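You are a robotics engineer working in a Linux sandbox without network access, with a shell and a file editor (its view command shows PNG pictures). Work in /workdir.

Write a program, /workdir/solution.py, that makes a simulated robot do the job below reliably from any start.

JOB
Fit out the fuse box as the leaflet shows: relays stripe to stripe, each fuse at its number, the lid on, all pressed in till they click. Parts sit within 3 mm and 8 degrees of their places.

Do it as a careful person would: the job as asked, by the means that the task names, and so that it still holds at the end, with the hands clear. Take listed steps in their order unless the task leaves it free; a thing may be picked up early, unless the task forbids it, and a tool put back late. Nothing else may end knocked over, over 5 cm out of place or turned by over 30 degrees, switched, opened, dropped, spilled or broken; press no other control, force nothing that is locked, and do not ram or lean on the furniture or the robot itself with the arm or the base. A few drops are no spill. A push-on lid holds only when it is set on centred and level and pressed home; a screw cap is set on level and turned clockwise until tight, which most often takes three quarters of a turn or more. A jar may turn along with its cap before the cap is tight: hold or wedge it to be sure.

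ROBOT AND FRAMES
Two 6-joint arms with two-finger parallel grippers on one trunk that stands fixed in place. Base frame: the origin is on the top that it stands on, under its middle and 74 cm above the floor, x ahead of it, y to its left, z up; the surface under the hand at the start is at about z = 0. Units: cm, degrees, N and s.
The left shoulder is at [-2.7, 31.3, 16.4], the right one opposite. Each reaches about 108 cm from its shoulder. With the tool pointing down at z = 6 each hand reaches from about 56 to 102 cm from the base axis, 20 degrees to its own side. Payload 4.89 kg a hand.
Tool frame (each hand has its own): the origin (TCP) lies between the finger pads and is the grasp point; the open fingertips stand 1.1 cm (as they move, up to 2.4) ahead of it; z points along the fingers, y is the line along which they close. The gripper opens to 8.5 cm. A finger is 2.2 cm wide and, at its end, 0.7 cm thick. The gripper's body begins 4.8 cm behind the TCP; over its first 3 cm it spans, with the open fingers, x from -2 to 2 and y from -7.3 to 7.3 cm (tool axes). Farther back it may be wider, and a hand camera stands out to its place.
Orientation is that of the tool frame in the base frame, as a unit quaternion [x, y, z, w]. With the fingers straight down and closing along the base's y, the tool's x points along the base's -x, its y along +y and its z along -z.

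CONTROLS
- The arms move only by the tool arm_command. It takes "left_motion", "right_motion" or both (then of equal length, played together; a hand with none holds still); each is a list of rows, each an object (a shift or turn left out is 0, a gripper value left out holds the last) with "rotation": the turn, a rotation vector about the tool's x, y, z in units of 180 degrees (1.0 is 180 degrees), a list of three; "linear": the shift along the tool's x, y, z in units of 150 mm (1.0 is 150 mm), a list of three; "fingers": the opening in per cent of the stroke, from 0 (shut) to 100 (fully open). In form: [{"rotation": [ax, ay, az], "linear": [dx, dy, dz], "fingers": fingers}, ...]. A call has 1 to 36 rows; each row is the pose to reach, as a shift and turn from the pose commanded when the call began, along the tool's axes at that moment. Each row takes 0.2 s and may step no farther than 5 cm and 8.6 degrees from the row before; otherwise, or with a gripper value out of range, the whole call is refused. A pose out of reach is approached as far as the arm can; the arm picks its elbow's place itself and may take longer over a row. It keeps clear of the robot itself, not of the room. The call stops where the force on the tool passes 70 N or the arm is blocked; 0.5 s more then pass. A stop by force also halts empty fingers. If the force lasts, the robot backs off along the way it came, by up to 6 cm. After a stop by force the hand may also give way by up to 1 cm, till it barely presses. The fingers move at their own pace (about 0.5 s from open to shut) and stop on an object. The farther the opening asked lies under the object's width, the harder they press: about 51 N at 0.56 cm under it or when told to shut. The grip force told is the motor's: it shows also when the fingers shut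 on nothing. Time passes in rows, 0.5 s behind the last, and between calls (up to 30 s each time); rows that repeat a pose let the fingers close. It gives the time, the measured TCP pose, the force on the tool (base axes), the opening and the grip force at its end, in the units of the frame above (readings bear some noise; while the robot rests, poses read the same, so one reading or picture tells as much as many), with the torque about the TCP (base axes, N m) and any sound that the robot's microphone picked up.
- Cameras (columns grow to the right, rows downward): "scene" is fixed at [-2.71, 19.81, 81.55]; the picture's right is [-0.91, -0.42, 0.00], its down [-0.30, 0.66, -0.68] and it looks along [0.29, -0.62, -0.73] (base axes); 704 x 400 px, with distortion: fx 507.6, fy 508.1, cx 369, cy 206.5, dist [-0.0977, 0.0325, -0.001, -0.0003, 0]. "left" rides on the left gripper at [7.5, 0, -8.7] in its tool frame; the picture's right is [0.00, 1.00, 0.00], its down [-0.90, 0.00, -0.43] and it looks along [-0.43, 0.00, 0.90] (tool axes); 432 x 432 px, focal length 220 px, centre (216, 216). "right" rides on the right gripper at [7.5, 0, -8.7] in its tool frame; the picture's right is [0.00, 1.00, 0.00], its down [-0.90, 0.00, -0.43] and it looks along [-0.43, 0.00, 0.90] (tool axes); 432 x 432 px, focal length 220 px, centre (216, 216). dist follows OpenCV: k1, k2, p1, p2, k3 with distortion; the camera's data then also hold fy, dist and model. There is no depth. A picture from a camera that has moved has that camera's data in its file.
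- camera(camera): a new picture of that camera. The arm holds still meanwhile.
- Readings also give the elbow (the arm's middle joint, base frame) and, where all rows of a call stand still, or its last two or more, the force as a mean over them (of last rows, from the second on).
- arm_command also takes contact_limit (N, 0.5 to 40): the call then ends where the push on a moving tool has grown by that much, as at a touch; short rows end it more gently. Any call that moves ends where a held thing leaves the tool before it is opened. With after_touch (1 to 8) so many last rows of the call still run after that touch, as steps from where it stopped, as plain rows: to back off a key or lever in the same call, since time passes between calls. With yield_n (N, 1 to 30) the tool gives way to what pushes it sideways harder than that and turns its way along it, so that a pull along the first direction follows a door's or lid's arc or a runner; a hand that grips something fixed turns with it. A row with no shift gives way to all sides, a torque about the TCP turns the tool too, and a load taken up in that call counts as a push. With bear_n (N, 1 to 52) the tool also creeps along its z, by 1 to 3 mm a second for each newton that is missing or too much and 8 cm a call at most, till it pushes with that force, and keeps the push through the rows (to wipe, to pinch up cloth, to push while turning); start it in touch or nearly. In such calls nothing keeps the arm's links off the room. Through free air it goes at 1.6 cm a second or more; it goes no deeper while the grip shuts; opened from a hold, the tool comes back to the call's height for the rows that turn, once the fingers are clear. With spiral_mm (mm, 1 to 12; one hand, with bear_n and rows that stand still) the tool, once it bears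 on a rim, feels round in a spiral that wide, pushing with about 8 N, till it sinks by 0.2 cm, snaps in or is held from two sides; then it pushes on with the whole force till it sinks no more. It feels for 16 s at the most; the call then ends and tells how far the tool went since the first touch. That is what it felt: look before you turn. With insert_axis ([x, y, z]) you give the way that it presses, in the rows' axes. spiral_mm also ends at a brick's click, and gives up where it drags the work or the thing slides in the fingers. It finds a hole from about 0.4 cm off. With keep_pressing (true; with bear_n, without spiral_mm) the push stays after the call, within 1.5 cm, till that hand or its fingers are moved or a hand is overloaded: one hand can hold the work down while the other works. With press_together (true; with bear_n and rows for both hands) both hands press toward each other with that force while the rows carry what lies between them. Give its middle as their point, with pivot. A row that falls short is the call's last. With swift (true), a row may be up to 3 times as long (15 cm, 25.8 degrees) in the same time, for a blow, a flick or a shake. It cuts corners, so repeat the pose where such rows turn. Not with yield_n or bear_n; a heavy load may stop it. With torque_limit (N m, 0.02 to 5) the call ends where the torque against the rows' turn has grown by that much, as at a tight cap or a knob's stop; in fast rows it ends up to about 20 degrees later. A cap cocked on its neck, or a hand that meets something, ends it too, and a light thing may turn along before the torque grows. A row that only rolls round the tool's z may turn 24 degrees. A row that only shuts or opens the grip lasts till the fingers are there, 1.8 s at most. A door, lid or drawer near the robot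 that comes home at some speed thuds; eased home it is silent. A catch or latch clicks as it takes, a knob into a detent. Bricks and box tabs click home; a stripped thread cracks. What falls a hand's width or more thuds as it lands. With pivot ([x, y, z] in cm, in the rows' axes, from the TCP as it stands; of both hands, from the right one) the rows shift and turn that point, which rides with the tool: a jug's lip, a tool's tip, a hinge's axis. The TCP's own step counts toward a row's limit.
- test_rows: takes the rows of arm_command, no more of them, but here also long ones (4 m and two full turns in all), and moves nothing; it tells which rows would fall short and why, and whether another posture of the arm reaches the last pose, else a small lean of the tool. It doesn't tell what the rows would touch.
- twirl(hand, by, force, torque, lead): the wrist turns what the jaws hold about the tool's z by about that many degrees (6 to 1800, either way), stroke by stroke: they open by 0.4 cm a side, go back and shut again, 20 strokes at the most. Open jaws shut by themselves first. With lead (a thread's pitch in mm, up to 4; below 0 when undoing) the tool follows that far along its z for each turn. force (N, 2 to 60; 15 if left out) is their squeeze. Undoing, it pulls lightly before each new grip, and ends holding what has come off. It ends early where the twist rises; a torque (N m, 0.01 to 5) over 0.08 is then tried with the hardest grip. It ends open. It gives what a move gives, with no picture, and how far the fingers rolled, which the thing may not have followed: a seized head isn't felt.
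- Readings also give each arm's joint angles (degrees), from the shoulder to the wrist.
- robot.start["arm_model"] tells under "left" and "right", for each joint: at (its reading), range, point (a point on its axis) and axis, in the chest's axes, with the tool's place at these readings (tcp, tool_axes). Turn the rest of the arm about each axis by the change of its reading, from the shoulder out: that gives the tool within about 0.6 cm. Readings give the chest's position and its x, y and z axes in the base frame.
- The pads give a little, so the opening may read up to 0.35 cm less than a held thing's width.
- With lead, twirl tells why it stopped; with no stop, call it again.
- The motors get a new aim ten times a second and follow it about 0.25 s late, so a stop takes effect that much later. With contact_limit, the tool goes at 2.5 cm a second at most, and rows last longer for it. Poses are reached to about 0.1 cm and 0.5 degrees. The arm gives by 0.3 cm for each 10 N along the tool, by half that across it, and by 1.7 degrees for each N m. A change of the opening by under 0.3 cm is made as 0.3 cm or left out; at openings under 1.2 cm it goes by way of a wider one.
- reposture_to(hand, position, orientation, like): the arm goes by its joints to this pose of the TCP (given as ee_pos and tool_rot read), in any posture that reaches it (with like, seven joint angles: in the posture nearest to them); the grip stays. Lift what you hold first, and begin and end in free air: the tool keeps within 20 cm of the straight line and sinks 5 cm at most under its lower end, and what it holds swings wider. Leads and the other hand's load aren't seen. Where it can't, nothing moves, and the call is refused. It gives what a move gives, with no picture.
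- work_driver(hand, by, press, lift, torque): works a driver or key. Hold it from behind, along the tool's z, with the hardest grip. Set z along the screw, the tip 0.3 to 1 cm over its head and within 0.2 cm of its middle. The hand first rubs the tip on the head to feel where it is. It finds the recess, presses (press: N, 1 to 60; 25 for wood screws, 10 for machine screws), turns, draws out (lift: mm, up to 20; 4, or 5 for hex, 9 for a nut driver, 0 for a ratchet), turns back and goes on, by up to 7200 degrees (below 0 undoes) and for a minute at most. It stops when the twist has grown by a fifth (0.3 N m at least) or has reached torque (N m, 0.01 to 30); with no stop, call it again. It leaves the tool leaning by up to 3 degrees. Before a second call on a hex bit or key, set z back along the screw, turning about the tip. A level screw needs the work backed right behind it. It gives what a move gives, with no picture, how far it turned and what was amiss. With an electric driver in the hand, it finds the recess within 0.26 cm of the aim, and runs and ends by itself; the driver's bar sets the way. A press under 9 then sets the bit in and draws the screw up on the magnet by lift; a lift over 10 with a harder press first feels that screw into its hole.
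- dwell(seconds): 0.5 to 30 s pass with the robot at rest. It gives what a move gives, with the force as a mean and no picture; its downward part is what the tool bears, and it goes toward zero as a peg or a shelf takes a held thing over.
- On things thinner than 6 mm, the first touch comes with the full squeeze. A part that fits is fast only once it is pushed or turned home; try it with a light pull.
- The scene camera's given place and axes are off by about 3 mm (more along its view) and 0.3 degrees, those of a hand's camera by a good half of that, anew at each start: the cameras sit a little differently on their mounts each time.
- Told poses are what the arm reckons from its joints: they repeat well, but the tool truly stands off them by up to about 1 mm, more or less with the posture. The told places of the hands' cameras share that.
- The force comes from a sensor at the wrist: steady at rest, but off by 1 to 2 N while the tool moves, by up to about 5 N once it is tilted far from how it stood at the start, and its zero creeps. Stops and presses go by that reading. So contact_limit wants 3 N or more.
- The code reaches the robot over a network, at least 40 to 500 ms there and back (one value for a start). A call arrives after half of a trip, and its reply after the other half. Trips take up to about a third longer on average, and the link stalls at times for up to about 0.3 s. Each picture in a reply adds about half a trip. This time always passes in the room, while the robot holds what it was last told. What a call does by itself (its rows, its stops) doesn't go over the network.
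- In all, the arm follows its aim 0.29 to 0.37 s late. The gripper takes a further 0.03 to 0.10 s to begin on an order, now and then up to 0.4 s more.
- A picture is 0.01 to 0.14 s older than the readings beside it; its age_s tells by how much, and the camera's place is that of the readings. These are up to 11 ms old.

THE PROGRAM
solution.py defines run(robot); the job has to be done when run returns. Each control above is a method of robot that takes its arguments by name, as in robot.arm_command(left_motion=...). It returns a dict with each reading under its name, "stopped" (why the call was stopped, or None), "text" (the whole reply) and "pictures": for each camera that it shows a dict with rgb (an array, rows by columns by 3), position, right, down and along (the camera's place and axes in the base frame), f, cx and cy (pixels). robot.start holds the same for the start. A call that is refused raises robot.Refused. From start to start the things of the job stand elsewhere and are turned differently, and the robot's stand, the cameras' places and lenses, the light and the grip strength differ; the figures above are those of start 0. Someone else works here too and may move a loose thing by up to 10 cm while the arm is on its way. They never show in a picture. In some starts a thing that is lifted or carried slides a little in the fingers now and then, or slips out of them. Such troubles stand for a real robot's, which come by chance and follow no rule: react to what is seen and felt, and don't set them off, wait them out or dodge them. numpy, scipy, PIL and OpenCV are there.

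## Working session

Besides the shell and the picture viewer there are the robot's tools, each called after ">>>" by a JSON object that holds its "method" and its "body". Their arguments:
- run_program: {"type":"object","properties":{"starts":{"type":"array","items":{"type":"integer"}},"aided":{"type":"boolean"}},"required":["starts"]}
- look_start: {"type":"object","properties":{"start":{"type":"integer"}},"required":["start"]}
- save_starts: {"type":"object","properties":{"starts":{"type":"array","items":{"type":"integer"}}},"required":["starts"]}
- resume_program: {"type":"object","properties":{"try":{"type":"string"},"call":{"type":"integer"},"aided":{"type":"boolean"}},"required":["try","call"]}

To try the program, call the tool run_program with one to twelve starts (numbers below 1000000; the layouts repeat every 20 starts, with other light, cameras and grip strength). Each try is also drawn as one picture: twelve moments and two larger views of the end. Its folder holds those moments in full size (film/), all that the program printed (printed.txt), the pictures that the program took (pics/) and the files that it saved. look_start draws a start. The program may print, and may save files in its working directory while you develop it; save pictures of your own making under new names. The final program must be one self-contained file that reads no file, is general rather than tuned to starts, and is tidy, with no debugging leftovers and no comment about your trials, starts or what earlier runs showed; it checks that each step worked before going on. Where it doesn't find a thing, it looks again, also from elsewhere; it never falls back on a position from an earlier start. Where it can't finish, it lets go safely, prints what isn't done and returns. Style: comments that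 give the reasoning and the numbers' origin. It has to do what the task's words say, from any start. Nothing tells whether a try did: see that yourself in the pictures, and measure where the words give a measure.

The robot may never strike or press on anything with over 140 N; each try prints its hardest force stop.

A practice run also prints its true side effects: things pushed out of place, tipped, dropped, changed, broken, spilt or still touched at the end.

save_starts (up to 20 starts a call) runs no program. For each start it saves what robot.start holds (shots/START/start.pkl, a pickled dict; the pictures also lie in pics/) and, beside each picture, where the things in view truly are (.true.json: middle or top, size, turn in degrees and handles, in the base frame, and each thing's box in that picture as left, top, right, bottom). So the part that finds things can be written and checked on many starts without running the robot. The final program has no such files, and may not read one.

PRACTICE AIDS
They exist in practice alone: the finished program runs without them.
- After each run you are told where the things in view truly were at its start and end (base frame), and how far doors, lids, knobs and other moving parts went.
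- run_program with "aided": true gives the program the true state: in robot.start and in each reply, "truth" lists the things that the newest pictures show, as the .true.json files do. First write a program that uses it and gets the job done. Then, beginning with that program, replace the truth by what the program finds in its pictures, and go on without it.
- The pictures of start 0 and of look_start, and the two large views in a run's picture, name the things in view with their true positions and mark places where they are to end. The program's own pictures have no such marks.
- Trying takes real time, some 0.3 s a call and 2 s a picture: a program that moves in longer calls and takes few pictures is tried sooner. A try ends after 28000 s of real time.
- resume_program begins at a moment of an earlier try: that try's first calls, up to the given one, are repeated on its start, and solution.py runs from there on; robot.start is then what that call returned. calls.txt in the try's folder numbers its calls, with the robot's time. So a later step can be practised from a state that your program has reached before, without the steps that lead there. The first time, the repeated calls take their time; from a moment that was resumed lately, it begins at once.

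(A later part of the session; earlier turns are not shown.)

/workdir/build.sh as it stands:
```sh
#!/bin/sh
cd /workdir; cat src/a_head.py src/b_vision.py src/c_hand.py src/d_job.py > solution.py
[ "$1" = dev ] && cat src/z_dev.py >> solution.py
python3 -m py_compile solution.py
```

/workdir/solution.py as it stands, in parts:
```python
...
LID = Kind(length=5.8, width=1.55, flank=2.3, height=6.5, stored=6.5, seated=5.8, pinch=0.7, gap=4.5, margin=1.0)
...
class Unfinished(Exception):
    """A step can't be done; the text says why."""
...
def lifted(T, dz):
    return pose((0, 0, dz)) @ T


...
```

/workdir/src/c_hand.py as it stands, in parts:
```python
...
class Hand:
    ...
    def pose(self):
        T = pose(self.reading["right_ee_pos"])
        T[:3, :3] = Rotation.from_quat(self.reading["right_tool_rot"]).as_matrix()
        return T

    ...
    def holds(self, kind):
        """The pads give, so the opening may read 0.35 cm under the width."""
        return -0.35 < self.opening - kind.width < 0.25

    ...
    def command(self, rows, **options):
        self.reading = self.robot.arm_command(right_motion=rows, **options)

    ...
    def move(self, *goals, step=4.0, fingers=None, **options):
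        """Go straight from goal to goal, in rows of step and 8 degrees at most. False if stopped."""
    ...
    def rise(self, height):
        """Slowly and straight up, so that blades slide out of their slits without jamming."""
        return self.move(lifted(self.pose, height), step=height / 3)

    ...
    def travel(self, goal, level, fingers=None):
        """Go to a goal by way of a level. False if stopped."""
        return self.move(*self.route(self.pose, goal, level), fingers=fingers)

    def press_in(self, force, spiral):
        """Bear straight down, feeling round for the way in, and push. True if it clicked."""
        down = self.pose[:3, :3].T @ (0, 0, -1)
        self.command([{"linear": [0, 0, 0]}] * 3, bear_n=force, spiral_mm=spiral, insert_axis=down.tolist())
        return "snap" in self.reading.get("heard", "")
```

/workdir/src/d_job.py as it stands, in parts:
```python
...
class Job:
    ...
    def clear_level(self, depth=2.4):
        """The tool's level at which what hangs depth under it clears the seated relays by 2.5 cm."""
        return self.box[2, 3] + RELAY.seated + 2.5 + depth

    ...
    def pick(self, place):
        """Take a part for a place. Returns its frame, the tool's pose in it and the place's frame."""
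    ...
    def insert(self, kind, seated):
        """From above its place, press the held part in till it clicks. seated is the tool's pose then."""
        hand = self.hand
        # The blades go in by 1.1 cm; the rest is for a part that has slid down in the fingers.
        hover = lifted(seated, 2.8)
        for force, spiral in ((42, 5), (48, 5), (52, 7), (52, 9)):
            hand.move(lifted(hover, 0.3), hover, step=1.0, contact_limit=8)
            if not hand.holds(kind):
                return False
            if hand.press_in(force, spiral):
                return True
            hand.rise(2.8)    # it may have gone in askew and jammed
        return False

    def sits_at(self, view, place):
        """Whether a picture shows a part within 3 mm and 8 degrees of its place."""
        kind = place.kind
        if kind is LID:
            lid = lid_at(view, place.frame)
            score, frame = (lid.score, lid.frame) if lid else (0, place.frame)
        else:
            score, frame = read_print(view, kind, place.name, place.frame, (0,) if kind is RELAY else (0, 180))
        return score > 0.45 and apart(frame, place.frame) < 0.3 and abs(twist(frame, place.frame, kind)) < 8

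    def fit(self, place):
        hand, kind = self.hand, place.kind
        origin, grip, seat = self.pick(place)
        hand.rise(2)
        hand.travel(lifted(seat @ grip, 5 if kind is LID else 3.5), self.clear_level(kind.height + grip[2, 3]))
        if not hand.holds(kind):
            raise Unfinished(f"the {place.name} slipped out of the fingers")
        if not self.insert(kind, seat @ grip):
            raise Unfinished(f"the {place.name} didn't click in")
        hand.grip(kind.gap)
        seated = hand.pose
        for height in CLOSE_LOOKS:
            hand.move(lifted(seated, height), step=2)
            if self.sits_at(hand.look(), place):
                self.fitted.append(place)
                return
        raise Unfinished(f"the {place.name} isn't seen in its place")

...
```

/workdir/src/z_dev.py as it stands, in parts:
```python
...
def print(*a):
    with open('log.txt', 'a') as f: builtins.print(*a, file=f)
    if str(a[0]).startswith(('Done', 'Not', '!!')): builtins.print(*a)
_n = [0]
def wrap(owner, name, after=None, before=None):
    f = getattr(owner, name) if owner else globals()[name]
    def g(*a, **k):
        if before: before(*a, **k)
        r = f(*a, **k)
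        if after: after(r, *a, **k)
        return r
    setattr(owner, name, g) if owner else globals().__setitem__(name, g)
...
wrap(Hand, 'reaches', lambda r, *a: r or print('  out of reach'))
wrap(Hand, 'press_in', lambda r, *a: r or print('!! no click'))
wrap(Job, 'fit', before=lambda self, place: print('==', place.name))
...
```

```bash
cd /workdir && python3 - <<'E'
p='src/c_hand.py'; s=open(p).read()
a=s.index('    def press_in')
s=s[:a]+'''    def bear(self, force, rows, **options):
        """Bear straight down for so many rows of 0.2 s. True if something clicked."""
        down = self.pose[:3, :3].T @ (0, 0, -1)
        self.command([{"linear": [0, 0, 0]}] * rows, bear_n=force, insert_axis=down.tolist(), **options)
        return "snap" in self.reading.get("heard", "")

    def push(self, force):
        """Push down and ease off again, or the hand would spring ahead as it opens. True if it clicked."""
        clicked = self.bear(force, 18)
        return self.bear(2, 8) or clicked


'''
open(p,'w').write(s)
p='src/d_job.py'; s=open(p).read()
a=s.index('        for force, spiral in'); b=s.index('    def sits_at')
s=s[:a]+'''        for spiral in (4, 6, 9):
            hand.move(lifted(hover, 0.3), hover, step=1.0, contact_limit=8)
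            if not hand.holds(kind):
                return False
            if hand.push(45) or hand.bear(45, 3, spiral_mm=spiral) or hand.push(52):
                return True
            hand.rise(2.8)    # it may have gone in askew and jammed
        return False

'''+s[b:]
a=s.index('        origin, grip, seat = self.pick(place)'); b=s.index('        hand.grip(kind.gap)\n        seated')
s=s[:a]+'''        for _ in range(4):
            origin, grip, seat = self.pick(place)
            hand.rise(2)
            if hand.holds(kind):
                hand.travel(lifted(seat @ grip, 5 if kind is LID else 3.5), self.clear_level(kind.height + grip[2, 3]))
            if hand.holds(kind) and self.insert(kind, seat @ grip):
                break
            if hand.holds(kind):
                raise Unfinished(f"the {place.name} didn't click in")
            print("!! slipped", place.name)
        else:
            raise Unfinished(f"the {place.name} keeps slipping out of the fingers")
'''+s[b:]
open(p,'w').write(s)
p='src/z_dev.py'; s=open(p).read()
s=s.replace("wrap(Hand, 'press_in', lambda r, *a: r or print('!! no click'))","wrap(Hand, 'push', lambda r, *a: r or print('!! no click', a[1]))")
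s=s.replace("if str(a[0]).startswith(('Done', 'Not', '!!')): builtins.print(*a)","if str(a[0]).startswith(('Done', 'Not', '!!')): builtins.print(*a, end='; ')")
open(p,'w').write(s)
E
cat > src/z_err.py <<'E'
_ins = Job.insert
_rng = np.random.default_rng()
def insert(self, kind, seated):
    a = _rng.uniform(0, 2 * np.pi); d = 0.33 * np.array([np.cos(a), np.sin(a), 0])
    print('  aim error', d)
    return _ins(self, kind, pose(d) @ seated)
Job.insert = insert
E
./build.sh dev && cat src/z_err.py >> solution.py
```

```text
(no output)
```

>>> {"method": "run_program", "body": {"starts": [19,22]}}

```text
start 19: the program ran to its end; ended at 339 s after 152 calls; force stops 0; side effects: none; picture: runs/017_start19/film.png
truly, at the start (base frame, cm): orange fuse middle [16.9, -27.3, 2.3], turned -90.0 degrees; yellow fuse middle [16.9, -17.7, 2.3], turned -90.0 degrees; blue fuse middle [23.1, -22.5, 2.3], turned -90.0 degrees; green fuse middle [16.9, -22.5, 2.3], turned -90.0 degrees; brown fuse middle [23.1, -27.3, 2.3], turned -90.0 degrees; red fuse middle [23.1, -17.7, 2.3], turned -90.0 degrees; black relay middle [14.5, -62.5, 2.6], turned -90.0 degrees; grey relay middle [14.5, -74.5, 2.6], turned -90.0 degrees; black relay middle [14.5, -68.5, 2.6], turned -90.0 degrees; fuse box lid middle [28.5, -67.1, 3.3], turned -96.0 degrees; ball mast middle [26.5, 3.0, 5.3], turned -90.0 degrees; brass finial middle [27.5, 10.0, 2.1], turned -90.0 degrees; vane arrow middle [35.0, 19.5, 2.5], turned -90.0 degrees; vane bearing middle [18.5, 3.0, 0.5], turned -90.0 degrees; leaflet middle [50.0, -45.2, 13.3], turned -91.0 degrees
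truly, at the end (base frame, cm): orange fuse middle [27.8, -38.2, 4.9], turned -90.0 degrees; yellow fuse middle [27.8, -40.9, 4.9], turned -90.0 degrees; blue fuse middle [27.8, -43.6, 4.9], turned -90.0 degrees; green fuse middle [27.8, -46.3, 4.9], turned -90.0 degrees; brown fuse middle [27.8, -49.0, 4.9], turned -90.0 degrees; red fuse middle [27.8, -51.8, 4.9], turned -90.0 degrees; black relay middle [33.5, -39.6, 5.2], turned -90.0 degrees; grey relay middle [33.5, -45.0, 5.2], turned -90.0 degrees; black relay middle [33.5, -50.4, 5.2], turned -90.0 degrees; fuse box lid middle [30.0, -45.0, 6.9], turned -90.0 degrees; leaflet middle [50.0, -45.2, 13.3], turned -91.0 degrees; ball mast middle [26.5, 3.0, 5.3], turned -90.0 degrees; brass finial middle [27.5, 10.0, 2.1], turned -90.0 degrees; vane arrow middle [35.0, 19.5, 2.5], turned -90.0 degrees; vane bearing middle [18.5, 3.0, 0.5], turned -90.0 degrees
!! no click 45; !! no click 45; !! no click 45; !! no click 45; !! no click 45; !! no click 45; !! no click 45; Done: three relays, six fuses and the lid have clicked in.;

start 22: the program ran to its end; ended at 342 s after 151 calls; force stops 0; side effects: none; picture: runs/017_start22/film.png
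truly, at the start (base frame, cm): orange fuse middle [16.9, -27.3, 2.3], turned -90.0 degrees; yellow fuse middle [16.9, -17.7, 2.3], turned -90.0 degrees; blue fuse middle [23.1, -22.5, 2.3], turned -90.0 degrees; green fuse middle [16.9, -22.5, 2.3], turned -90.0 degrees; brown fuse middle [23.1, -27.3, 2.3], turned -90.0 degrees; red fuse middle [23.1, -17.7, 2.3], turned -90.0 degrees; black relay middle [14.5, -62.5, 2.6], turned -90.0 degrees; grey relay middle [14.5, -74.5, 2.6], turned -90.0 degrees; black relay middle [14.5, -68.5, 2.6], turned -90.0 degrees; fuse box lid middle [32.4, -67.6, 3.3], turned -91.0 degrees; ball mast middle [26.5, 3.0, 5.3], turned -90.0 degrees; brass finial middle [27.5, 10.0, 2.1], turned -90.0 degrees; vane arrow middle [35.0, 19.5, 2.5], turned -90.0 degrees; vane bearing middle [18.5, 3.0, 0.5], turned -90.0 degrees; east arm middle [27.9, 24.2, 4.3], turned -90.0 degrees; compass cover middle [20.0, 10.0, 0.6], turned -90.0 degrees
truly, at the end (base frame, cm): orange fuse middle [27.8, -38.3, 4.9], turned -90.0 degrees; yellow fuse middle [27.8, -41.0, 4.9], turned -90.0 degrees; blue fuse middle [27.8, -43.7, 5.0], turned -90.0 degrees; green fuse middle [27.8, -46.4, 4.9], turned -90.0 degrees; brown fuse middle [27.8, -49.1, 4.9], turned -90.0 degrees; red fuse middle [27.8, -51.8, 4.9], turned -90.0 degrees; black relay middle [33.5, -39.6, 5.2], turned -89.0 degrees; grey relay middle [33.5, -45.0, 5.2], turned -90.0 degrees; black relay middle [33.5, -50.4, 5.2], turned -89.0 degrees; fuse box lid middle [30.0, -45.0, 6.9], turned -90.0 degrees; leaflet middle [50.1, -45.0, 13.3], turned -90.0 degrees; ball mast middle [26.5, 3.0, 5.3], turned -90.0 degrees; brass finial middle [27.5, 10.0, 2.1], turned -90.0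 degrees; vane arrow middle [35.0, 19.5, 2.5], turned -90.0 degrees; vane bearing middle [18.5, 3.0, 0.5], turned -90.0 degrees; east arm middle [27.9, 24.2, 4.3], turned -90.0 degrees
!! no click 45; !! no click 45; !! no click 45; !! no click 45; !! no click 45; !! no click 45; Done: three relays, six fuses and the lid have clicked in.;
```

```bash
cd /workdir && for s in 19 22; do echo "## $s"; grep -e "aim error" -e bear_n -e "slipped" runs/017_start$s/log.txt | grep -v " n8 " | sed -e "s/\['bear_n'\]//; s/STOP.*//; s/err \[[^]]*\]//" | cut -c1-140; done; grep " n8 .*bear_n" runs/017_start22/log.txt | head -3; grep -A3 " n8 .*bear_n" runs/017_start22/log.txt | tail -4
```

```text
## 19
  aim error [-0.01 -0.33  0.  ]
  58s n18 [ 33.9  -39.92   8.67]  F [-13.4, 3.5, 44.5] w 2.8   
  68s n3 [ 33.85 -39.62   7.58]  F [0.1, -0.9, 1.0] w 2.8  {'went': [-0.02, 0.36, -1.08], 'heard': 'snap'} 
  aim error [-0.23 -0.24  0.  ]
  91s n18 [ 33.67 -45.25   8.66]  F [-10.3, 5.7, 43.0] w 2.8   
  100s n3 [ 33.78 -45.     7.55]  F [-0.8, -0.1, 1.5] w 2.8  {'went': [0.13, 0.26, -1.11], 'heard': 'snap'} 
  aim error [-0.31  0.12  0.  ]
  123s n18 [ 33.46 -50.3    8.69]  F [-12.1, 7.1, 45.3] w 2.8   
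  131s n3 [ 33.76 -50.4    7.6 ]  F [-2.2, -0.3, 2.2] w 2.8  {'went': [0.3, -0.1, -1.1], 'heard': 'snap'} 
  aim error [ 0.22 -0.25  0.  ]
  154s n18 [ 29.13 -38.5    8.21]  F [-8.3, -1.9, 41.2] w 0.91   
  163s n3 [ 28.85 -38.26   7.01]  F [-2.7, -0.3, 1.0] w 0.91  {'went': [-0.28, 0.22, -1.25], 'heard': 'snap'} 
  aim error [-0.3  -0.14  0.  ]
  186s n18 [ 28.07 -41.     7.31]  F [-6.3, 8.8, 44.0] w 0.91  {'heard': 'snap'} 
  aim error [-0.19 -0.27  0.  ]
  210s n18 [ 28.13 -43.91   8.5 ]  F [-12.4, 3.5, 43.4] w 0.91   
  218s n3 [ 28.17 -43.68   7.32]  F [-1.1, 0.0, 1.1] w 0.91  {'went': [0.03, 0.22, -1.2], 'heard': 'snap'} 
  aim error [-0.18  0.28  0.  ]
  241s n18 [ 28.09 -46.19   8.58]  F [-8.3, 5.3, 42.8] w 0.91   
  250s n3 [ 28.13 -46.36   7.38]  F [-1.0, 0.4, 1.2] w 0.91  {'went': [0.1, -0.32, -1.21], 'heard': 'snap'} 
  aim error [0.19 0.27 0.  ]
  272s n18 [ 28.33 -48.83   8.52]  F [-11.5, 4.4, 42.9] w 0.91   
  281s n3 [ 28.08 -49.06   7.3 ]  F [-0.1, -0.4, 1.2] w 0.91  {'went': [-0.23, -0.35, -1.21], 'heard': 'snap'} 
  aim error [-0.29 -0.16  0.  ]
  304s n18 [ 28.1  -51.83   7.35]  F [-2.7, 9.5, 45.7] w 0.91  {'heard': 'snap'} 
  aim error [-0.23 -0.23  0.  ]
  330s n18 [ 30.02 -45.08  11.01]  F [-1.5, 12.1, 44.0] w 1.61  {'heard': 'snap'} 
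## 22
  aim error [ 0.33 -0.04  0.  ]
  60s n18 [ 34.06 -39.63   8.65]  F [-13.1, 3.4, 44.4] w 2.81   
  69s n3 [ 33.75 -39.53   7.58]  F [-0.2, 0.4, 2.2] w 2.81  {'went': [-0.29, 0.03, -1.08], 'heard': 'snap'} 
  aim error [0.13 0.3  0.  ]
  93s n18 [ 33.99 -44.66   8.52]  F [-13.2, 4.5, 45.0] w 2.81   
  102s n3 [ 33.77 -44.92   7.46]  F [-0.2, -0.9, 1.5] w 2.81  {'went': [-0.24, -0.28, -1.08], 'heard': 'snap'} 
  aim error [0.25 0.21 0.  ]
  125s n18 [ 34.08 -50.15   8.54]  F [-11.5, 6.7, 43.7] w 2.81   
  135s n3 [ 33.71 -50.33   7.43]  F [0.1, -0.4, 0.3] w 2.81  {'went': [-0.39, -0.18, -1.11], 'heard': 'snap'} 
  aim error [-0.33  0.02  0.  ]
  159s n18 [ 28.7  -38.18   6.98]  F [-4.9, 1.2, 45.6] w 0.92  {'heard': 'snap'} 
  aim error [-0.06 -0.32  0.  ]
  186s n18 [ 28.16 -41.3    8.56]  F [-12.1, 3.3, 43.8] w 0.92   
  193s n3 [ 28.04 -40.93   7.37]  F [-0.6, 0.8, 3.6] w 0.92  {'went': [-0.03, 0.28, -1.2], 'heard': 'snap'} 
  aim error [-0.17  0.28  0.  ]
  216s n18 [ 28.05 -43.55   7.27]  F [0.0, -4.8, 8.8] w 0.92  {'heard': 'snap'} 
  aim error [ 0.15 -0.3   0.  ]
  243s n18 [ 28.31 -46.66   8.4 ]  F [-10.9, 5.8, 48.4] w 0.92   
  250s n3 [ 28.14 -46.33   7.2 ]  F [-1.2, 0.5, 4.0] w 0.92  {'went': [-0.16, 0.31, -1.2], 'heard': 'snap'} 
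  aim error [ 0.2  -0.26  0.  ]
  273s n18 [ 28.18 -49.09   7.32]  F [-20.1, 13.0, 45.3] w 0.92  {'heard': 'snap'} 
  aim error [0.3  0.15 0.  ]
  300s n18 [ 28.47 -51.74   8.51]  F [-11.9, 4.4, 45.8] w 0.92   
  308s n3 [ 28.03 -51.72   7.32]  F [-1.2, 0.0, 3.3] w 0.92  {'went': [-0.36, -0.06, -1.21], 'heard': 'snap'} 
  aim error [-0.03  0.33  0.  ]
  334s n18 [ 29.99 -44.93  10.88]  F [-10.9, -3.5, 42.7] w 1.59  {'heard': 'snap'} 
  63s n8 [ 34.02 -39.58   8.65] err [-0.04  0.05  0.  ] F [-1.2, 1.2, 3.7] w 2.81 ['bear_n']  
  96s n8 [ 33.98 -44.64   8.52] err [-0.01  0.02  0.  ] F [-0.4, -0.5, 1.1] w 2.81 ['bear_n']  
  128s n8 [ 34.09 -50.14   8.54] err [0.01 0.01 0.  ] F [-0.2, 0.2, 0.6] w 2.81 ['bear_n']  
  336s n8 [ 29.99 -44.91  10.88] err [0.   0.02 0.  ] F [0.6, -8.3, -0.6] w 1.59 ['bear_n']  
  338s n2 [ 29.99 -44.92  10.88] err [ 0.   -0.01  0.  ] F [-0.3, 0.3, 0.8] w 4.52   
  340s n4 [ 29.93 -44.62  15.36] err [-0.06  0.3  -0.02] F [-0.2, 0.2, 0.4] w 4.52   
  look v24 [ 29.93 -44.62  15.36] 
```

```bash
cd /workdir && ./build.sh dev
```

```text
(no output)
```

>>> {"method": "run_program", "body": {"starts": [23,24,25,26,27,28,29,30,31,32,33,34]}}

```text
start 23: the program ran to its end; ended at 286 s after 145 calls; force stops 0; side effects: none; picture: runs/018_start23/film.png
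truly, at the start (base frame, cm): orange fuse middle [16.9, -27.3, 2.3], turned -90.0 degrees; yellow fuse middle [16.9, -17.7, 2.3], turned -90.0 degrees; blue fuse middle [23.1, -22.5, 2.3], turned -90.0 degrees; green fuse middle [16.9, -22.5, 2.3], turned -90.0 degrees; brown fuse middle [23.1, -27.3, 2.3], turned -90.0 degrees; red fuse middle [23.1, -17.7, 2.3], turned -90.0 degrees; black relay middle [14.5, -62.5, 2.6], turned -90.0 degrees; grey relay middle [14.5, -74.5, 2.6], turned -90.0 degrees; black relay middle [14.5, -68.5, 2.6], turned -90.0 degrees; fuse box lid middle [28.1, -70.8, 3.3], turned -70.0 degrees; ball mast middle [26.5, 3.0, 5.3], turned -90.0 degrees; brass finial middle [27.5, 10.0, 2.1], turned -90.0 degrees; vane bearing middle [18.5, 3.0, 0.5], turned -90.0 degrees; vane arrow middle [35.0, 19.5, 2.5], turned -90.0 degrees; compass cover middle [20.0, 10.0, 0.6], turned -90.0 degrees; east arm middle [27.9, 24.2, 4.3], turned -90.0 degrees
truly, at the end (base frame, cm): orange fuse middle [27.8, -38.3, 4.9], turned -90.0 degrees; yellow fuse middle [27.8, -41.0, 4.9], turned -90.0 degrees; blue fuse middle [27.8, -43.7, 4.9], turned -90.0 degrees; green fuse middle [27.8, -46.4, 4.9], turned -90.0 degrees; brown fuse middle [27.8, -49.1, 4.9], turned -90.0 degrees; red fuse middle [27.8, -51.8, 4.9], turned -90.0 degrees; black relay middle [33.5, -39.6, 5.2], turned -90.0 degrees; grey relay middle [33.5, -45.0, 5.2], turned -90.0 degrees; black relay middle [33.5, -50.4, 5.2], turned -90.0 degrees; fuse box lid middle [30.0, -45.0, 6.9], turned -90.0 degrees; leaflet middle [50.1, -45.0, 13.3], turned -90.0 degrees; ball mast middle [26.5, 3.0, 5.3], turned -90.0 degrees; brass finial middle [27.5, 10.0, 2.1], turned -90.0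 degrees; vane bearing middle [18.5, 3.0, 0.5], turned -90.0 degrees; vane arrow middle [35.0, 19.5, 2.5], turned -90.0 degrees; compass cover middle [20.0, 10.0, 0.6], turned -90.0 degrees
Done: three relays, six fuses and the lid have clicked in.;

start 24: the program ran to its end; ended at 293 s after 147 calls; force stops 0; side effects: none; picture: runs/018_start24/film.png
truly, at the start (base frame, cm): orange fuse middle [16.9, -27.3, 2.3], turned -90.0 degrees; yellow fuse middle [16.9, -17.7, 2.3], turned -90.0 degrees; blue fuse middle [23.1, -22.5, 2.3], turned -90.0 degrees; green fuse middle [16.9, -22.5, 2.3], turned -90.0 degrees; brown fuse middle [23.1, -27.3, 2.3], turned -90.0 degrees; red fuse middle [23.1, -17.7, 2.3], turned -90.0 degrees; black relay middle [14.5, -62.5, 2.6], turned -90.0 degrees; grey relay middle [14.5, -74.5, 2.6], turned -90.0 degrees; black relay middle [14.5, -68.5, 2.6], turned -90.0 degrees; fuse box lid middle [28.3, -68.9, 3.3], turned -69.0 degrees; ball mast middle [26.5, 3.0, 5.3], turned -90.0 degrees; brass finial middle [27.5, 10.0, 2.1], turned -90.0 degrees; vane bearing middle [18.5, 3.0, 0.5], turned -90.0 degrees; vane arrow middle [35.0, 19.5, 2.5], turned -90.0 degrees; compass cover middle [20.0, 10.0, 0.6], turned -90.0 degrees; east arm middle [27.9, 24.2, 4.3], turned -90.0 degrees
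truly, at the end (base frame, cm): orange fuse middle [27.8, -38.2, 4.9], turned -90.0 degrees; yellow fuse middle [27.8, -40.9, 4.9], turned -90.0 degrees; blue fuse middle [27.8, -43.6, 4.9], turned -90.0 degrees; green fuse middle [27.8, -46.3, 4.9], turned -90.0 degrees; brown fuse middle [27.8, -49.0, 4.9], turned -90.0 degrees; red fuse middle [27.8, -51.8, 4.9], turned -90.0 degrees; black relay middle [33.5, -39.6, 5.2], turned -90.0 degrees; grey relay middle [33.6, -45.0, 5.2], turned -90.0 degrees; black relay middle [33.5, -50.4, 5.2], turned -90.0 degrees; fuse box lid middle [30.0, -45.0, 6.9], turned -90.0 degrees; leaflet middle [50.1, -45.0, 13.3], turned -90.0 degrees; ball mast middle [26.5, 3.0, 5.3], turned -90.0 degrees; brass finial middle [27.5, 10.0, 2.1], turned -90.0 degrees; vane bearing middle [18.5, 3.0, 0.5], turned -90.0 degrees; vane arrow middle [35.0, 19.5, 2.5], turned -90.0 degrees; compass cover middle [20.0, 10.0, 0.6], turned -90.0 degrees
!! no click 45; !! no click 45; Done: three relays, six fuses and the lid have clicked in.;

start 25: the program ran to its end; ended at 228 s after 108 calls; force stops 0; side effects: none; picture: runs/018_start25/film.png
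truly, at the start (base frame, cm): orange fuse middle [16.9, -27.3, 2.3], turned -90.0 degrees; yellow fuse middle [16.9, -17.7, 2.3], turned -90.0 degrees; blue fuse middle [23.1, -22.5, 2.3], turned -90.0 degrees; green fuse middle [16.9, -22.5, 2.3], turned -90.0 degrees; brown fuse middle [23.1, -27.3, 2.3], turned -90.0 degrees; red fuse middle [23.1, -17.7, 2.3], turned -90.0 degrees; grey relay middle [14.5, -74.5, 2.6], turned -90.0 degrees; black relay middle [14.5, -68.5, 2.6], turned -90.0 degrees; fuse box lid middle [25.5, -71.5, 3.3], turned -95.0 degrees; leaflet middle [50.1, -45.0, 13.3], turned -90.0 degrees; ball mast middle [26.5, 3.0, 5.3], turned -90.0 degrees; brass finial middle [27.5, 10.0, 2.1], turned -90.0 degrees; vane arrow middle [35.0, 19.5, 2.5], turned -90.0 degrees; vane bearing middle [18.5, 3.0, 0.5], turned -90.0 degrees; compass cover middle [20.0, 10.0, 0.6], turned -90.0 degrees; east arm middle [27.9, 24.2, 4.3], turned -90.0 degrees
truly, at the end (base frame, cm): orange fuse middle [16.9, -27.3, 2.3], turned -90.0 degrees; yellow fuse middle [16.9, -17.7, 2.3], turned -90.0 degrees; blue fuse middle [23.1, -22.5, 2.3], turned -90.0 degrees; green fuse middle [16.9, -22.5, 2.3], turned -90.0 degrees; brown fuse middle [23.1, -27.3, 2.3], turned -90.0 degrees; red fuse middle [23.1, -17.7, 2.3], turned -90.0 degrees; black relay middle [33.5, -39.6, 5.2], turned -90.0 degrees; grey relay middle [14.5, -74.5, 2.6], turned -90.0 degrees; black relay middle [14.5, -68.5, 2.6], turned -90.0 degrees; fuse box lid middle [25.5, -71.5, 3.3], turned -95.0 degrees; leaflet middle [50.1, -45.0, 13.3], turned -90.0 degrees; ball mast middle [26.5, 3.0, 5.3], turned -90.0 degrees; brass finial middle [27.5, 10.0, 2.1], turned -90.0 degrees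; vane arrow middle [35.0, 19.5, 2.5], turned -90.0 degrees; vane bearing middle [18.5, 3.0, 0.5], turned -90.0 degrees; compass cover middle [20.0, 10.0, 0.6], turned -90.0 degrees
!! gone grey relay; !! gone grey relay; Not done: no grey relay was found standing ready;

start 26: the program ran to its end; ended at 308 s after 145 calls; force stops 0; side effects: none; picture: runs/018_start26/film.png
truly, at the start (base frame, cm): orange fuse middle [16.9, -27.3, 2.3], turned -90.0 degrees; yellow fuse middle [16.9, -17.7, 2.3], turned -90.0 degrees; blue fuse middle [23.1, -22.5, 2.3], turned -90.0 degrees; green fuse middle [16.9, -22.5, 2.3], turned -90.0 degrees; brown fuse middle [23.1, -27.3, 2.3], turned -90.0 degrees; red fuse middle [23.1, -17.7, 2.3], turned -90.0 degrees; black relay middle [14.5, -62.5, 2.6], turned -90.0 degrees; grey relay middle [14.5, -74.5, 2.6], turned -90.0 degrees; black relay middle [14.5, -68.5, 2.6], turned -90.0 degrees; fuse box lid middle [31.3, -68.9, 3.3], turned -87.0 degrees; ball mast middle [26.5, 3.0, 5.3], turned -90.0 degrees; brass finial middle [27.5, 10.0, 2.1], turned -90.0 degrees; vane bearing middle [18.5, 3.0, 0.5], turned -90.0 degrees; vane arrow middle [35.0, 19.5, 2.5], turned -90.0 degrees; compass cover middle [20.0, 10.0, 0.6], turned -90.0 degrees; east arm middle [27.9, 24.2, 4.3], turned -90.0 degrees
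truly, at the end (base frame, cm): orange fuse middle [27.8, -38.3, 4.9], turned -90.0 degrees; yellow fuse middle [27.8, -41.0, 4.9], turned -90.0 degrees; blue fuse middle [27.8, -43.7, 4.9], turned -90.0 degrees; green fuse middle [27.8, -46.4, 4.9], turned -90.0 degrees; brown fuse middle [27.8, -49.1, 4.9], turned -90.0 degrees; red fuse middle [27.8, -51.8, 4.9], turned -90.0 degrees; black relay middle [33.5, -39.6, 5.2], turned -90.0 degrees; grey relay middle [33.5, -45.0, 5.2], turned -90.0 degrees; black relay middle [33.5, -50.4, 5.2], turned -90.0 degrees; fuse box lid middle [30.0, -45.0, 6.9], turned -90.0 degrees; leaflet middle [50.1, -45.0, 13.3], turned -90.0 degrees; ball mast middle [26.5, 3.0, 5.3], turned -90.0 degrees; brass finial middle [27.5, 10.0, 2.1], turned -90.0 degrees; vane bearing middle [18.5, 3.0, 0.5], turned -90.0 degrees; vane arrow middle [35.0, 19.5, 2.5], turned -90.0 degrees; compass cover middle [20.0, 10.0, 0.6], turned -90.0 degrees
Done: three relays, six fuses and the lid have clicked in.;

start 27: the program ran to its end; ended at 126 s after 58 calls; force stops 1, the hardest at 91 N; side effects: none; picture: runs/018_start27/film.png
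truly, at the start (base frame, cm): orange fuse middle [16.9, -27.3, 2.3], turned -90.0 degrees; yellow fuse middle [16.9, -17.7, 2.3], turned -90.0 degrees; blue fuse middle [23.1, -22.5, 2.3], turned -90.0 degrees; green fuse middle [16.9, -22.5, 2.3], turned -90.0 degrees; brown fuse middle [23.1, -27.3, 2.3], turned -90.0 degrees; red fuse middle [23.1, -17.7, 2.3], turned -90.0 degrees; black relay middle [14.5, -62.5, 2.6], turned -90.0 degrees; grey relay middle [14.5, -74.5, 2.6], turned -90.0 degrees; black relay middle [14.5, -68.5, 2.6], turned -90.0 degrees; fuse box lid middle [27.1, -71.3, 3.3], turned -75.0 degrees; ball mast middle [26.5, 3.0, 5.3], turned -90.0 degrees; brass finial middle [27.5, 10.0, 2.1], turned -90.0 degrees; vane bearing middle [18.5, 3.0, 0.5], turned -90.0 degrees; vane arrow middle [35.0, 19.5, 2.5], turned -90.0 degrees; compass cover middle [20.0, 10.0, 0.6], turned -90.0 degrees; east arm middle [27.9, 24.2, 4.3], turned -90.0 degrees
truly, at the end (base frame, cm): orange fuse middle [16.9, -27.3, 2.3], turned -90.0 degrees; yellow fuse middle [16.9, -17.7, 2.3], turned -90.0 degrees; blue fuse middle [23.1, -22.5, 2.3], turned -90.0 degrees; green fuse middle [16.9, -22.5, 2.3], turned -90.0 degrees; brown fuse middle [23.1, -27.3, 2.3], turned -90.0 degrees; red fuse middle [23.1, -17.7, 2.3], turned -90.0 degrees; black relay middle [33.5, -39.6, 5.2], turned -90.0 degrees; grey relay middle [14.5, -74.5, 2.6], turned -90.0 degrees; black relay middle [14.5, -68.5, 2.6], turned -90.0 degrees; fuse box lid middle [27.1, -71.3, 3.3], turned -75.0 degrees; ball mast middle [26.5, 3.0, 5.3], turned -90.0 degrees; leaflet middle [50.1, -45.0, 13.3], turned -90.0 degrees; brass finial middle [27.5, 10.0, 2.1], turned -90.0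 degrees; vane bearing middle [18.5, 3.0, 0.5], turned -90.0 degrees; vane arrow middle [35.0, 19.5, 2.5], turned -90.0 degrees; compass cover middle [20.0, 10.0, 0.6], turned -90.0 degrees
Not done: no grey relay was found standing ready;

start 28: the program ran to its end; ended at 286 s after 145 calls; force stops 0; side effects: none; picture: runs/018_start28/film.png
truly, at the start (base frame, cm): orange fuse middle [16.9, -27.3, 2.3], turned -90.0 degrees; yellow fuse middle [16.9, -17.7, 2.3], turned -90.0 degrees; blue fuse middle [23.1, -22.5, 2.3], turned -90.0 degrees; green fuse middle [16.9, -22.5, 2.3], turned -90.0 degrees; brown fuse middle [23.1, -27.3, 2.3], turned -90.0 degrees; red fuse middle [23.1, -17.7, 2.3], turned -90.0 degrees; black relay middle [14.5, -62.5, 2.6], turned -90.0 degrees; grey relay middle [14.5, -74.5, 2.6], turned -90.0 degrees; black relay middle [14.5, -68.5, 2.6], turned -90.0 degrees; fuse box lid middle [30.8, -69.3, 3.3], turned -83.0 degrees; ball mast middle [26.5, 3.0, 5.3], turned -90.0 degrees; brass finial middle [27.5, 10.0, 2.1], turned -90.0 degrees; vane arrow middle [35.0, 19.5, 2.5], turned -90.0 degrees; east arm middle [27.9, 24.2, 4.3], turned -90.0 degrees; vane bearing middle [18.5, 3.0, 0.5], turned -90.0 degrees; compass cover middle [20.0, 10.0, 0.6], turned -90.0 degrees
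truly, at the end (base frame, cm): orange fuse middle [27.8, -38.2, 4.9], turned -90.0 degrees; yellow fuse middle [27.8, -40.9, 4.9], turned -90.0 degrees; blue fuse middle [27.8, -43.6, 4.9], turned -90.0 degrees; green fuse middle [27.8, -46.3, 4.9], turned -90.0 degrees; brown fuse middle [27.8, -49.0, 4.9], turned -90.0 degrees; red fuse middle [27.8, -51.7, 4.9], turned -90.0 degrees; black relay middle [33.5, -50.4, 5.2], turned -90.0 degrees; grey relay middle [33.5, -45.0, 5.2], turned -90.0 degrees; black relay middle [33.5, -39.6, 5.2], turned -90.0 degrees; fuse box lid middle [30.0, -45.0, 6.9], turned -90.0 degrees; leaflet middle [50.0, -46.9, 13.3], turned -91.0 degrees; ball mast middle [26.5, 3.0, 5.3], turned -90.0 degrees; brass finial middle [27.5, 10.0, 2.1], turned -90.0 degrees; vane arrow middle [35.0, 19.5, 2.5], turned -90.0 degrees; east arm middle [27.9, 24.2, 4.3], turned -90.0 degrees; vane bearing middle [18.5, 3.0, 0.5], turned -90.0 degrees
Done: three relays, six fuses and the lid have clicked in.;

start 29: the program ran to its end; ended at 330 s after 145 calls; force stops 0; side effects: none; picture: runs/018_start29/film.png
truly, at the start (base frame, cm): orange fuse middle [16.9, -27.3, 2.3], turned -90.0 degrees; yellow fuse middle [16.9, -17.7, 2.3], turned -90.0 degrees; blue fuse middle [23.1, -22.5, 2.3], turned -90.0 degrees; green fuse middle [16.9, -22.5, 2.3], turned -90.0 degrees; brown fuse middle [23.1, -27.3, 2.3], turned -90.0 degrees; red fuse middle [23.1, -17.7, 2.3], turned -90.0 degrees; black relay middle [14.5, -62.5, 2.6], turned -90.0 degrees; grey relay middle [14.5, -74.5, 2.6], turned -90.0 degrees; black relay middle [14.5, -68.5, 2.6], turned -90.0 degrees; fuse box lid middle [29.8, -72.7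, 3.3], turned -104.0 degrees; ball mast middle [26.5, 3.0, 5.3], turned -90.0 degrees; brass finial middle [27.5, 10.0, 2.1], turned -90.0 degrees; vane arrow middle [35.0, 19.5, 2.5], turned -90.0 degrees; vane bearing middle [18.5, 3.0, 0.5], turned -90.0 degrees; compass cover middle [20.0, 10.0, 0.6], turned -90.0 degrees; east arm middle [27.9, 24.2, 4.3], turned -90.0 degrees
truly, at the end (base frame, cm): orange fuse middle [27.8, -38.2, 4.9], turned -90.0 degrees; yellow fuse middle [27.8, -40.9, 4.9], turned -90.0 degrees; blue fuse middle [27.8, -43.6, 4.9], turned -90.0 degrees; green fuse middle [27.8, -46.3, 4.9], turned -90.0 degrees; brown fuse middle [27.8, -49.0, 4.9], turned -90.0 degrees; red fuse middle [27.8, -51.8, 4.9], turned -90.0 degrees; black relay middle [33.5, -39.6, 5.2], turned -90.0 degrees; grey relay middle [33.5, -45.0, 5.2], turned -91.0 degrees; black relay middle [33.5, -50.4, 5.2], turned -90.0 degrees; fuse box lid middle [30.0, -45.0, 6.9], turned -90.0 degrees; leaflet middle [50.1, -45.0, 13.3], turned -90.0 degrees; ball mast middle [26.5, 3.0, 5.3], turned -90.0 degrees; brass finial middle [27.5, 10.0, 2.1], turned -90.0 degrees; vane arrow middle [35.0, 19.5, 2.5], turned -90.0 degrees; vane bearing middle [18.5, 3.0, 0.5], turned -90.0 degrees; compass cover middle [20.0, 10.0, 0.6], turned -90.0 degrees
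Done: three relays, six fuses and the lid have clicked in.;

start 30: the program ran to its end; ended at 328 s after 145 calls; force stops 0; side effects: none; picture: runs/018_start30/film.png
truly, at the start (base frame, cm): orange fuse middle [16.9, -27.3, 2.3], turned -90.0 degrees; yellow fuse middle [16.9, -17.7, 2.3], turned -90.0 degrees; blue fuse middle [23.1, -22.5, 2.3], turned -90.0 degrees; green fuse middle [16.9, -22.5, 2.3], turned -90.0 degrees; brown fuse middle [23.1, -27.3, 2.3], turned -90.0 degrees; red fuse middle [23.1, -17.7, 2.3], turned -90.0 degrees; black relay middle [14.5, -62.5, 2.6], turned -90.0 degrees; grey relay middle [14.5, -74.5, 2.6], turned -90.0 degrees; black relay middle [14.5, -68.5, 2.6], turned -90.0 degrees; fuse box lid middle [25.8, -71.0, 3.3], turned -94.0 degrees; ball mast middle [26.5, 3.0, 5.3], turned -90.0 degrees; brass finial middle [27.5, 10.0, 2.1], turned -90.0 degrees; vane bearing middle [18.5, 3.0, 0.5], turned -90.0 degrees; compass cover middle [20.0, 10.0, 0.6], turned -90.0 degrees; vane arrow middle [35.0, 19.5, 2.5], turned -90.0 degrees; east arm middle [27.9, 24.2, 4.3], turned -90.0 degrees
truly, at the end (base frame, cm): orange fuse middle [27.8, -38.3, 4.9], turned -90.0 degrees; yellow fuse middle [27.8, -41.0, 4.9], turned -90.0 degrees; blue fuse middle [27.8, -43.7, 4.9], turned -90.0 degrees; green fuse middle [27.8, -46.4, 4.9], turned -90.0 degrees; brown fuse middle [27.8, -49.1, 4.9], turned -90.0 degrees; red fuse middle [27.8, -51.8, 4.9], turned -90.0 degrees; black relay middle [33.5, -39.6, 5.2], turned -90.0 degrees; grey relay middle [33.5, -45.0, 5.2], turned -90.0 degrees; black relay middle [33.5, -50.4, 5.2], turned -90.0 degrees; fuse box lid middle [30.0,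 -45.0, 6.9], turned -90.0 degrees; leaflet middle [50.1, -44.6, 13.3], turned -90.0 degrees; ball mast middle [26.5, 3.0, 5.3], turned -90.0 degrees; brass finial middle [27.5, 10.0, 2.1], turned -90.0 degrees; vane bearing middle [18.5, 3.0, 0.5], turned -90.0 degrees; compass cover middle [20.0, 10.0, 0.6], turned -90.0 degrees; vane arrow middle [35.0, 19.5, 2.5], turned -90.0 degrees
Done: three relays, six fuses and the lid have clicked in.;

start 31: the program ran to its end; ended at 147 s after 74 calls; force stops 1, the hardest at 99 N; side effects: none; picture: runs/018_start31/film.png
truly, at the start (base frame, cm): orange fuse middle [16.9, -27.3, 2.3], turned -90.0 degrees; yellow fuse middle [16.9, -17.7, 2.3], turned -90.0 degrees; blue fuse middle [23.1, -22.5, 2.3], turned -90.0 degrees; green fuse middle [16.9, -22.5, 2.3], turned -90.0 degrees; brown fuse middle [23.1, -27.3, 2.3], turned -90.0 degrees; red fuse middle [23.1, -17.7, 2.3], turned -90.0 degrees; black relay middle [14.5, -62.5, 2.6], turned -90.0 degrees; grey relay middle [14.5, -74.5, 2.6], turned -90.0 degrees; black relay middle [14.5, -68.5, 2.6], turned -90.0 degrees; fuse box lid middle [29.0, -72.0, 3.3], turned -65.0 degrees; ball mast middle [26.5, 3.0, 5.3], turned -90.0 degrees; brass finial middle [27.5, 10.0, 2.1], turned -90.0 degrees; vane arrow middle [35.0, 19.5, 2.5], turned -90.0 degrees; vane bearing middle [18.5, 3.0, 0.5], turned -90.0 degrees; compass cover middle [20.0, 10.0, 0.6], turned -90.0 degrees; east arm middle [27.9, 24.2, 4.3], turned -90.0 degrees
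truly, at the end (base frame, cm): orange fuse middle [16.9, -27.3, 2.3], turned -90.0 degrees; yellow fuse middle [16.9, -17.7, 2.3], turned -90.0 degrees; blue fuse middle [23.1, -22.5, 2.3], turned -90.0 degrees; green fuse middle [16.9, -22.5, 2.3], turned -90.0 degrees; brown fuse middle [23.1, -27.3, 2.3], turned -90.0 degrees; red fuse middle [23.1, -17.7, 2.3], turned -90.0 degrees; black relay middle [33.5, -39.6, 5.2], turned -90.0 degrees; grey relay middle [14.5, -74.5, 2.6], turned -90.0 degrees; black relay middle [14.5, -68.5, 2.6], turned -90.0 degrees; fuse box lid middle [29.0, -72.0, 3.3], turned -65.0 degrees; leaflet middle [50.1, -45.0, 13.3], turned -90.0 degrees; ball mast middle [26.5, 3.0, 5.3], turned -90.0 degrees; brass finial middle [27.5, 10.0, 2.1], turned -90.0 degrees; vane arrow middle [35.0, 19.5, 2.5], turned -90.0 degrees; vane bearing middle [18.5, 3.0, 0.5], turned -90.0 degrees; compass cover middle [20.0, 10.0, 0.6], turned -90.0 degrees
!! gone grey relay; Not done: no grey relay was found standing ready;

start 32: the program ran to its end; ended at 268 s after 145 calls; force stops 0; side effects: none; picture: runs/018_start32/film.png
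truly, at the start (base frame, cm): orange fuse middle [16.9, -27.3, 2.3], turned -90.0 degrees; yellow fuse middle [16.9, -17.7, 2.3], turned -90.0 degrees; blue fuse middle [23.1, -22.5, 2.3], turned -90.0 degrees; green fuse middle [16.9, -22.5, 2.3], turned -90.0 degrees; brown fuse middle [23.1, -27.3, 2.3], turned -90.0 degrees; red fuse middle [23.1, -17.7, 2.3], turned -90.0 degrees; black relay middle [14.5, -62.5, 2.6], turned -90.0 degrees; grey relay middle [14.5, -74.5, 2.6], turned -90.0 degrees; black relay middle [14.5, -68.5, 2.6], turned -90.0 degrees; fuse box lid middle [27.2, -69.3, 3.3], turned -99.0 degrees; ball mast middle [26.5, 3.0, 5.3], turned -90.0 degrees; brass finial middle [27.5, 10.0, 2.1], turned -90.0 degrees; vane bearing middle [18.5, 3.0, 0.5], turned -90.0 degrees; vane arrow middle [35.0, 19.5, 2.5], turned -90.0 degrees; compass cover middle [20.0, 10.0, 0.6], turned -90.0 degrees; east arm middle [27.9, 24.2, 4.3], turned -90.0 degrees
truly, at the end (base frame, cm): orange fuse middle [27.8, -38.3, 4.9], turned -90.0 degrees; yellow fuse middle [27.8, -41.0, 4.9], turned -90.0 degrees; blue fuse middle [27.8, -43.7, 4.9], turned -90.0 degrees; green fuse middle [27.8, -46.4, 4.9], turned -90.0 degrees; brown fuse middle [27.8, -49.1, 4.9], turned -90.0 degrees; red fuse middle [27.8, -51.8, 4.9], turned -90.0 degrees; black relay middle [33.5, -39.6, 5.2], turned -90.0 degrees; grey relay middle [33.5, -45.0, 5.2], turned -90.0 degrees; black relay middle [33.5, -50.4, 5.2], turned -90.0 degrees; fuse box lid middle [30.0, -45.0, 6.9], turned -90.0 degrees; leaflet middle [50.1, -45.0, 13.3], turned -90.0 degrees; ball mast middle [26.5, 3.0, 5.3], turned -90.0 degrees; brass finial middle [27.5, 10.0, 2.1], turned -90.0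 degrees; vane bearing middle [18.5, 3.0, 0.5], turned -90.0 degrees; vane arrow middle [35.0, 19.5, 2.5], turned -90.0 degrees; compass cover middle [20.0, 10.0, 0.6], turned -90.0 degrees
Done: three relays, six fuses and the lid have clicked in.;

start 33: the program ran to its end; ended at 275 s after 145 calls; force stops 0; side effects: none; picture: runs/018_start33/film.png
truly, at the start (base frame, cm): orange fuse middle [16.9, -27.3, 2.3], turned -90.0 degrees; yellow fuse middle [16.9, -17.7, 2.3], turned -90.0 degrees; blue fuse middle [23.1, -22.5, 2.3], turned -90.0 degrees; green fuse middle [16.9, -22.5, 2.3], turned -90.0 degrees; brown fuse middle [23.1, -27.3, 2.3], turned -90.0 degrees; red fuse middle [23.1, -17.7, 2.3], turned -90.0 degrees; black relay middle [14.5, -62.5, 2.6], turned -90.0 degrees; grey relay middle [14.5, -74.5, 2.6], turned -90.0 degrees; black relay middle [14.5, -68.5, 2.6], turned -90.0 degrees; fuse box lid middle [29.3, -68.1, 3.3], turned -104.0 degrees; ball mast middle [26.5, 3.0, 5.3], turned -90.0 degrees; brass finial middle [27.5, 10.0, 2.1], turned -90.0 degrees
truly, at the end (base frame, cm): orange fuse middle [27.8, -38.2, 4.9], turned -90.0 degrees; yellow fuse middle [27.8, -40.9, 4.9], turned -90.0 degrees; blue fuse middle [27.8, -43.6, 4.9], turned -90.0 degrees; green fuse middle [27.8, -46.3, 4.9], turned -90.0 degrees; brown fuse middle [27.8, -49.0, 4.9], turned -90.0 degrees; red fuse middle [27.8, -51.8, 4.9], turned -90.0 degrees; black relay middle [33.5, -39.6, 5.2], turned -90.0 degrees; grey relay middle [33.6, -45.0, 5.2], turned -90.0 degrees; black relay middle [33.5, -50.4, 5.2], turned -90.0 degrees; fuse box lid middle [30.0, -45.0, 6.9], turned -90.0 degrees; leaflet middle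 [50.1, -45.0, 13.3], turned -90.0 degrees; ball mast middle [26.5, 3.0, 5.3], turned -90.0 degrees; brass finial middle [27.5, 10.0, 2.1], turned -90.0 degrees
Done: three relays, six fuses and the lid have clicked in.;

start 34: the program ran to its end; ended at 292 s after 145 calls; force stops 0; side effects: none; picture: runs/018_start34/film.png
truly, at the start (base frame, cm): orange fuse middle [16.9, -27.3, 2.3], turned -90.0 degrees; yellow fuse middle [16.9, -17.7, 2.3], turned -90.0 degrees; blue fuse middle [23.1, -22.5, 2.3], turned -90.0 degrees; green fuse middle [16.9, -22.5, 2.3], turned -90.0 degrees; brown fuse middle [23.1, -27.3, 2.3], turned -90.0 degrees; red fuse middle [23.1, -17.7, 2.3], turned -90.0 degrees; black relay middle [14.5, -62.5, 2.6], turned -90.0 degrees; grey relay middle [14.5, -74.5, 2.6], turned -90.0 degrees; black relay middle [14.5, -68.5, 2.6], turned -90.0 degrees; fuse box lid middle [31.0, -71.1, 3.3], turned -91.0 degrees; leaflet middle [50.0, -46.3, 13.3], turned -91.0 degrees; ball mast middle [26.5, 3.0, 5.3], turned -90.0 degrees; brass finial middle [27.5, 10.0, 2.1], turned -90.0 degrees; vane bearing middle [18.5, 3.0, 0.5], turned -90.0 degrees; compass cover middle [20.0, 10.0, 0.6], turned -90.0 degrees; vane arrow middle [35.0, 19.5, 2.5], turned -90.0 degrees
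truly, at the end (base frame, cm): orange fuse middle [27.8, -38.3, 4.9], turned -90.0 degrees; yellow fuse middle [27.8, -41.0, 4.9], turned -90.0 degrees; blue fuse middle [27.8, -43.7, 4.9], turned -90.0 degrees; green fuse middle [27.8, -46.4, 4.9], turned -90.0 degrees; brown fuse middle [27.8, -49.1, 4.9], turned -90.0 degrees; red fuse middle [27.8, -51.8, 4.9], turned -90.0 degrees; black relay middle [33.5, -39.6, 5.2], turned -90.0 degrees; grey relay middle [33.5, -45.0, 5.2], turned -90.0 degrees; black relay middle [33.5, -50.4, 5.2], turned -90.0 degrees; fuse box lid middle [30.0, -45.0, 6.9], turned -90.0 degrees; leaflet middle [50.0, -46.3, 13.3], turned -91.0 degrees; ball mast middle [26.5, 3.0, 5.3], turned -90.0 degrees; brass finial middle [27.5, 10.0, 2.1], turned -90.0 degrees; vane bearing middle [18.5, 3.0, 0.5], turned -90.0 degrees; compass cover middle [20.0, 10.0, 0.6], turned -90.0 degrees; vane arrow middle [35.0, 19.5, 2.5], turned -90.0 degrees
Done: three relays, six fuses and the lid have clicked in.;
```

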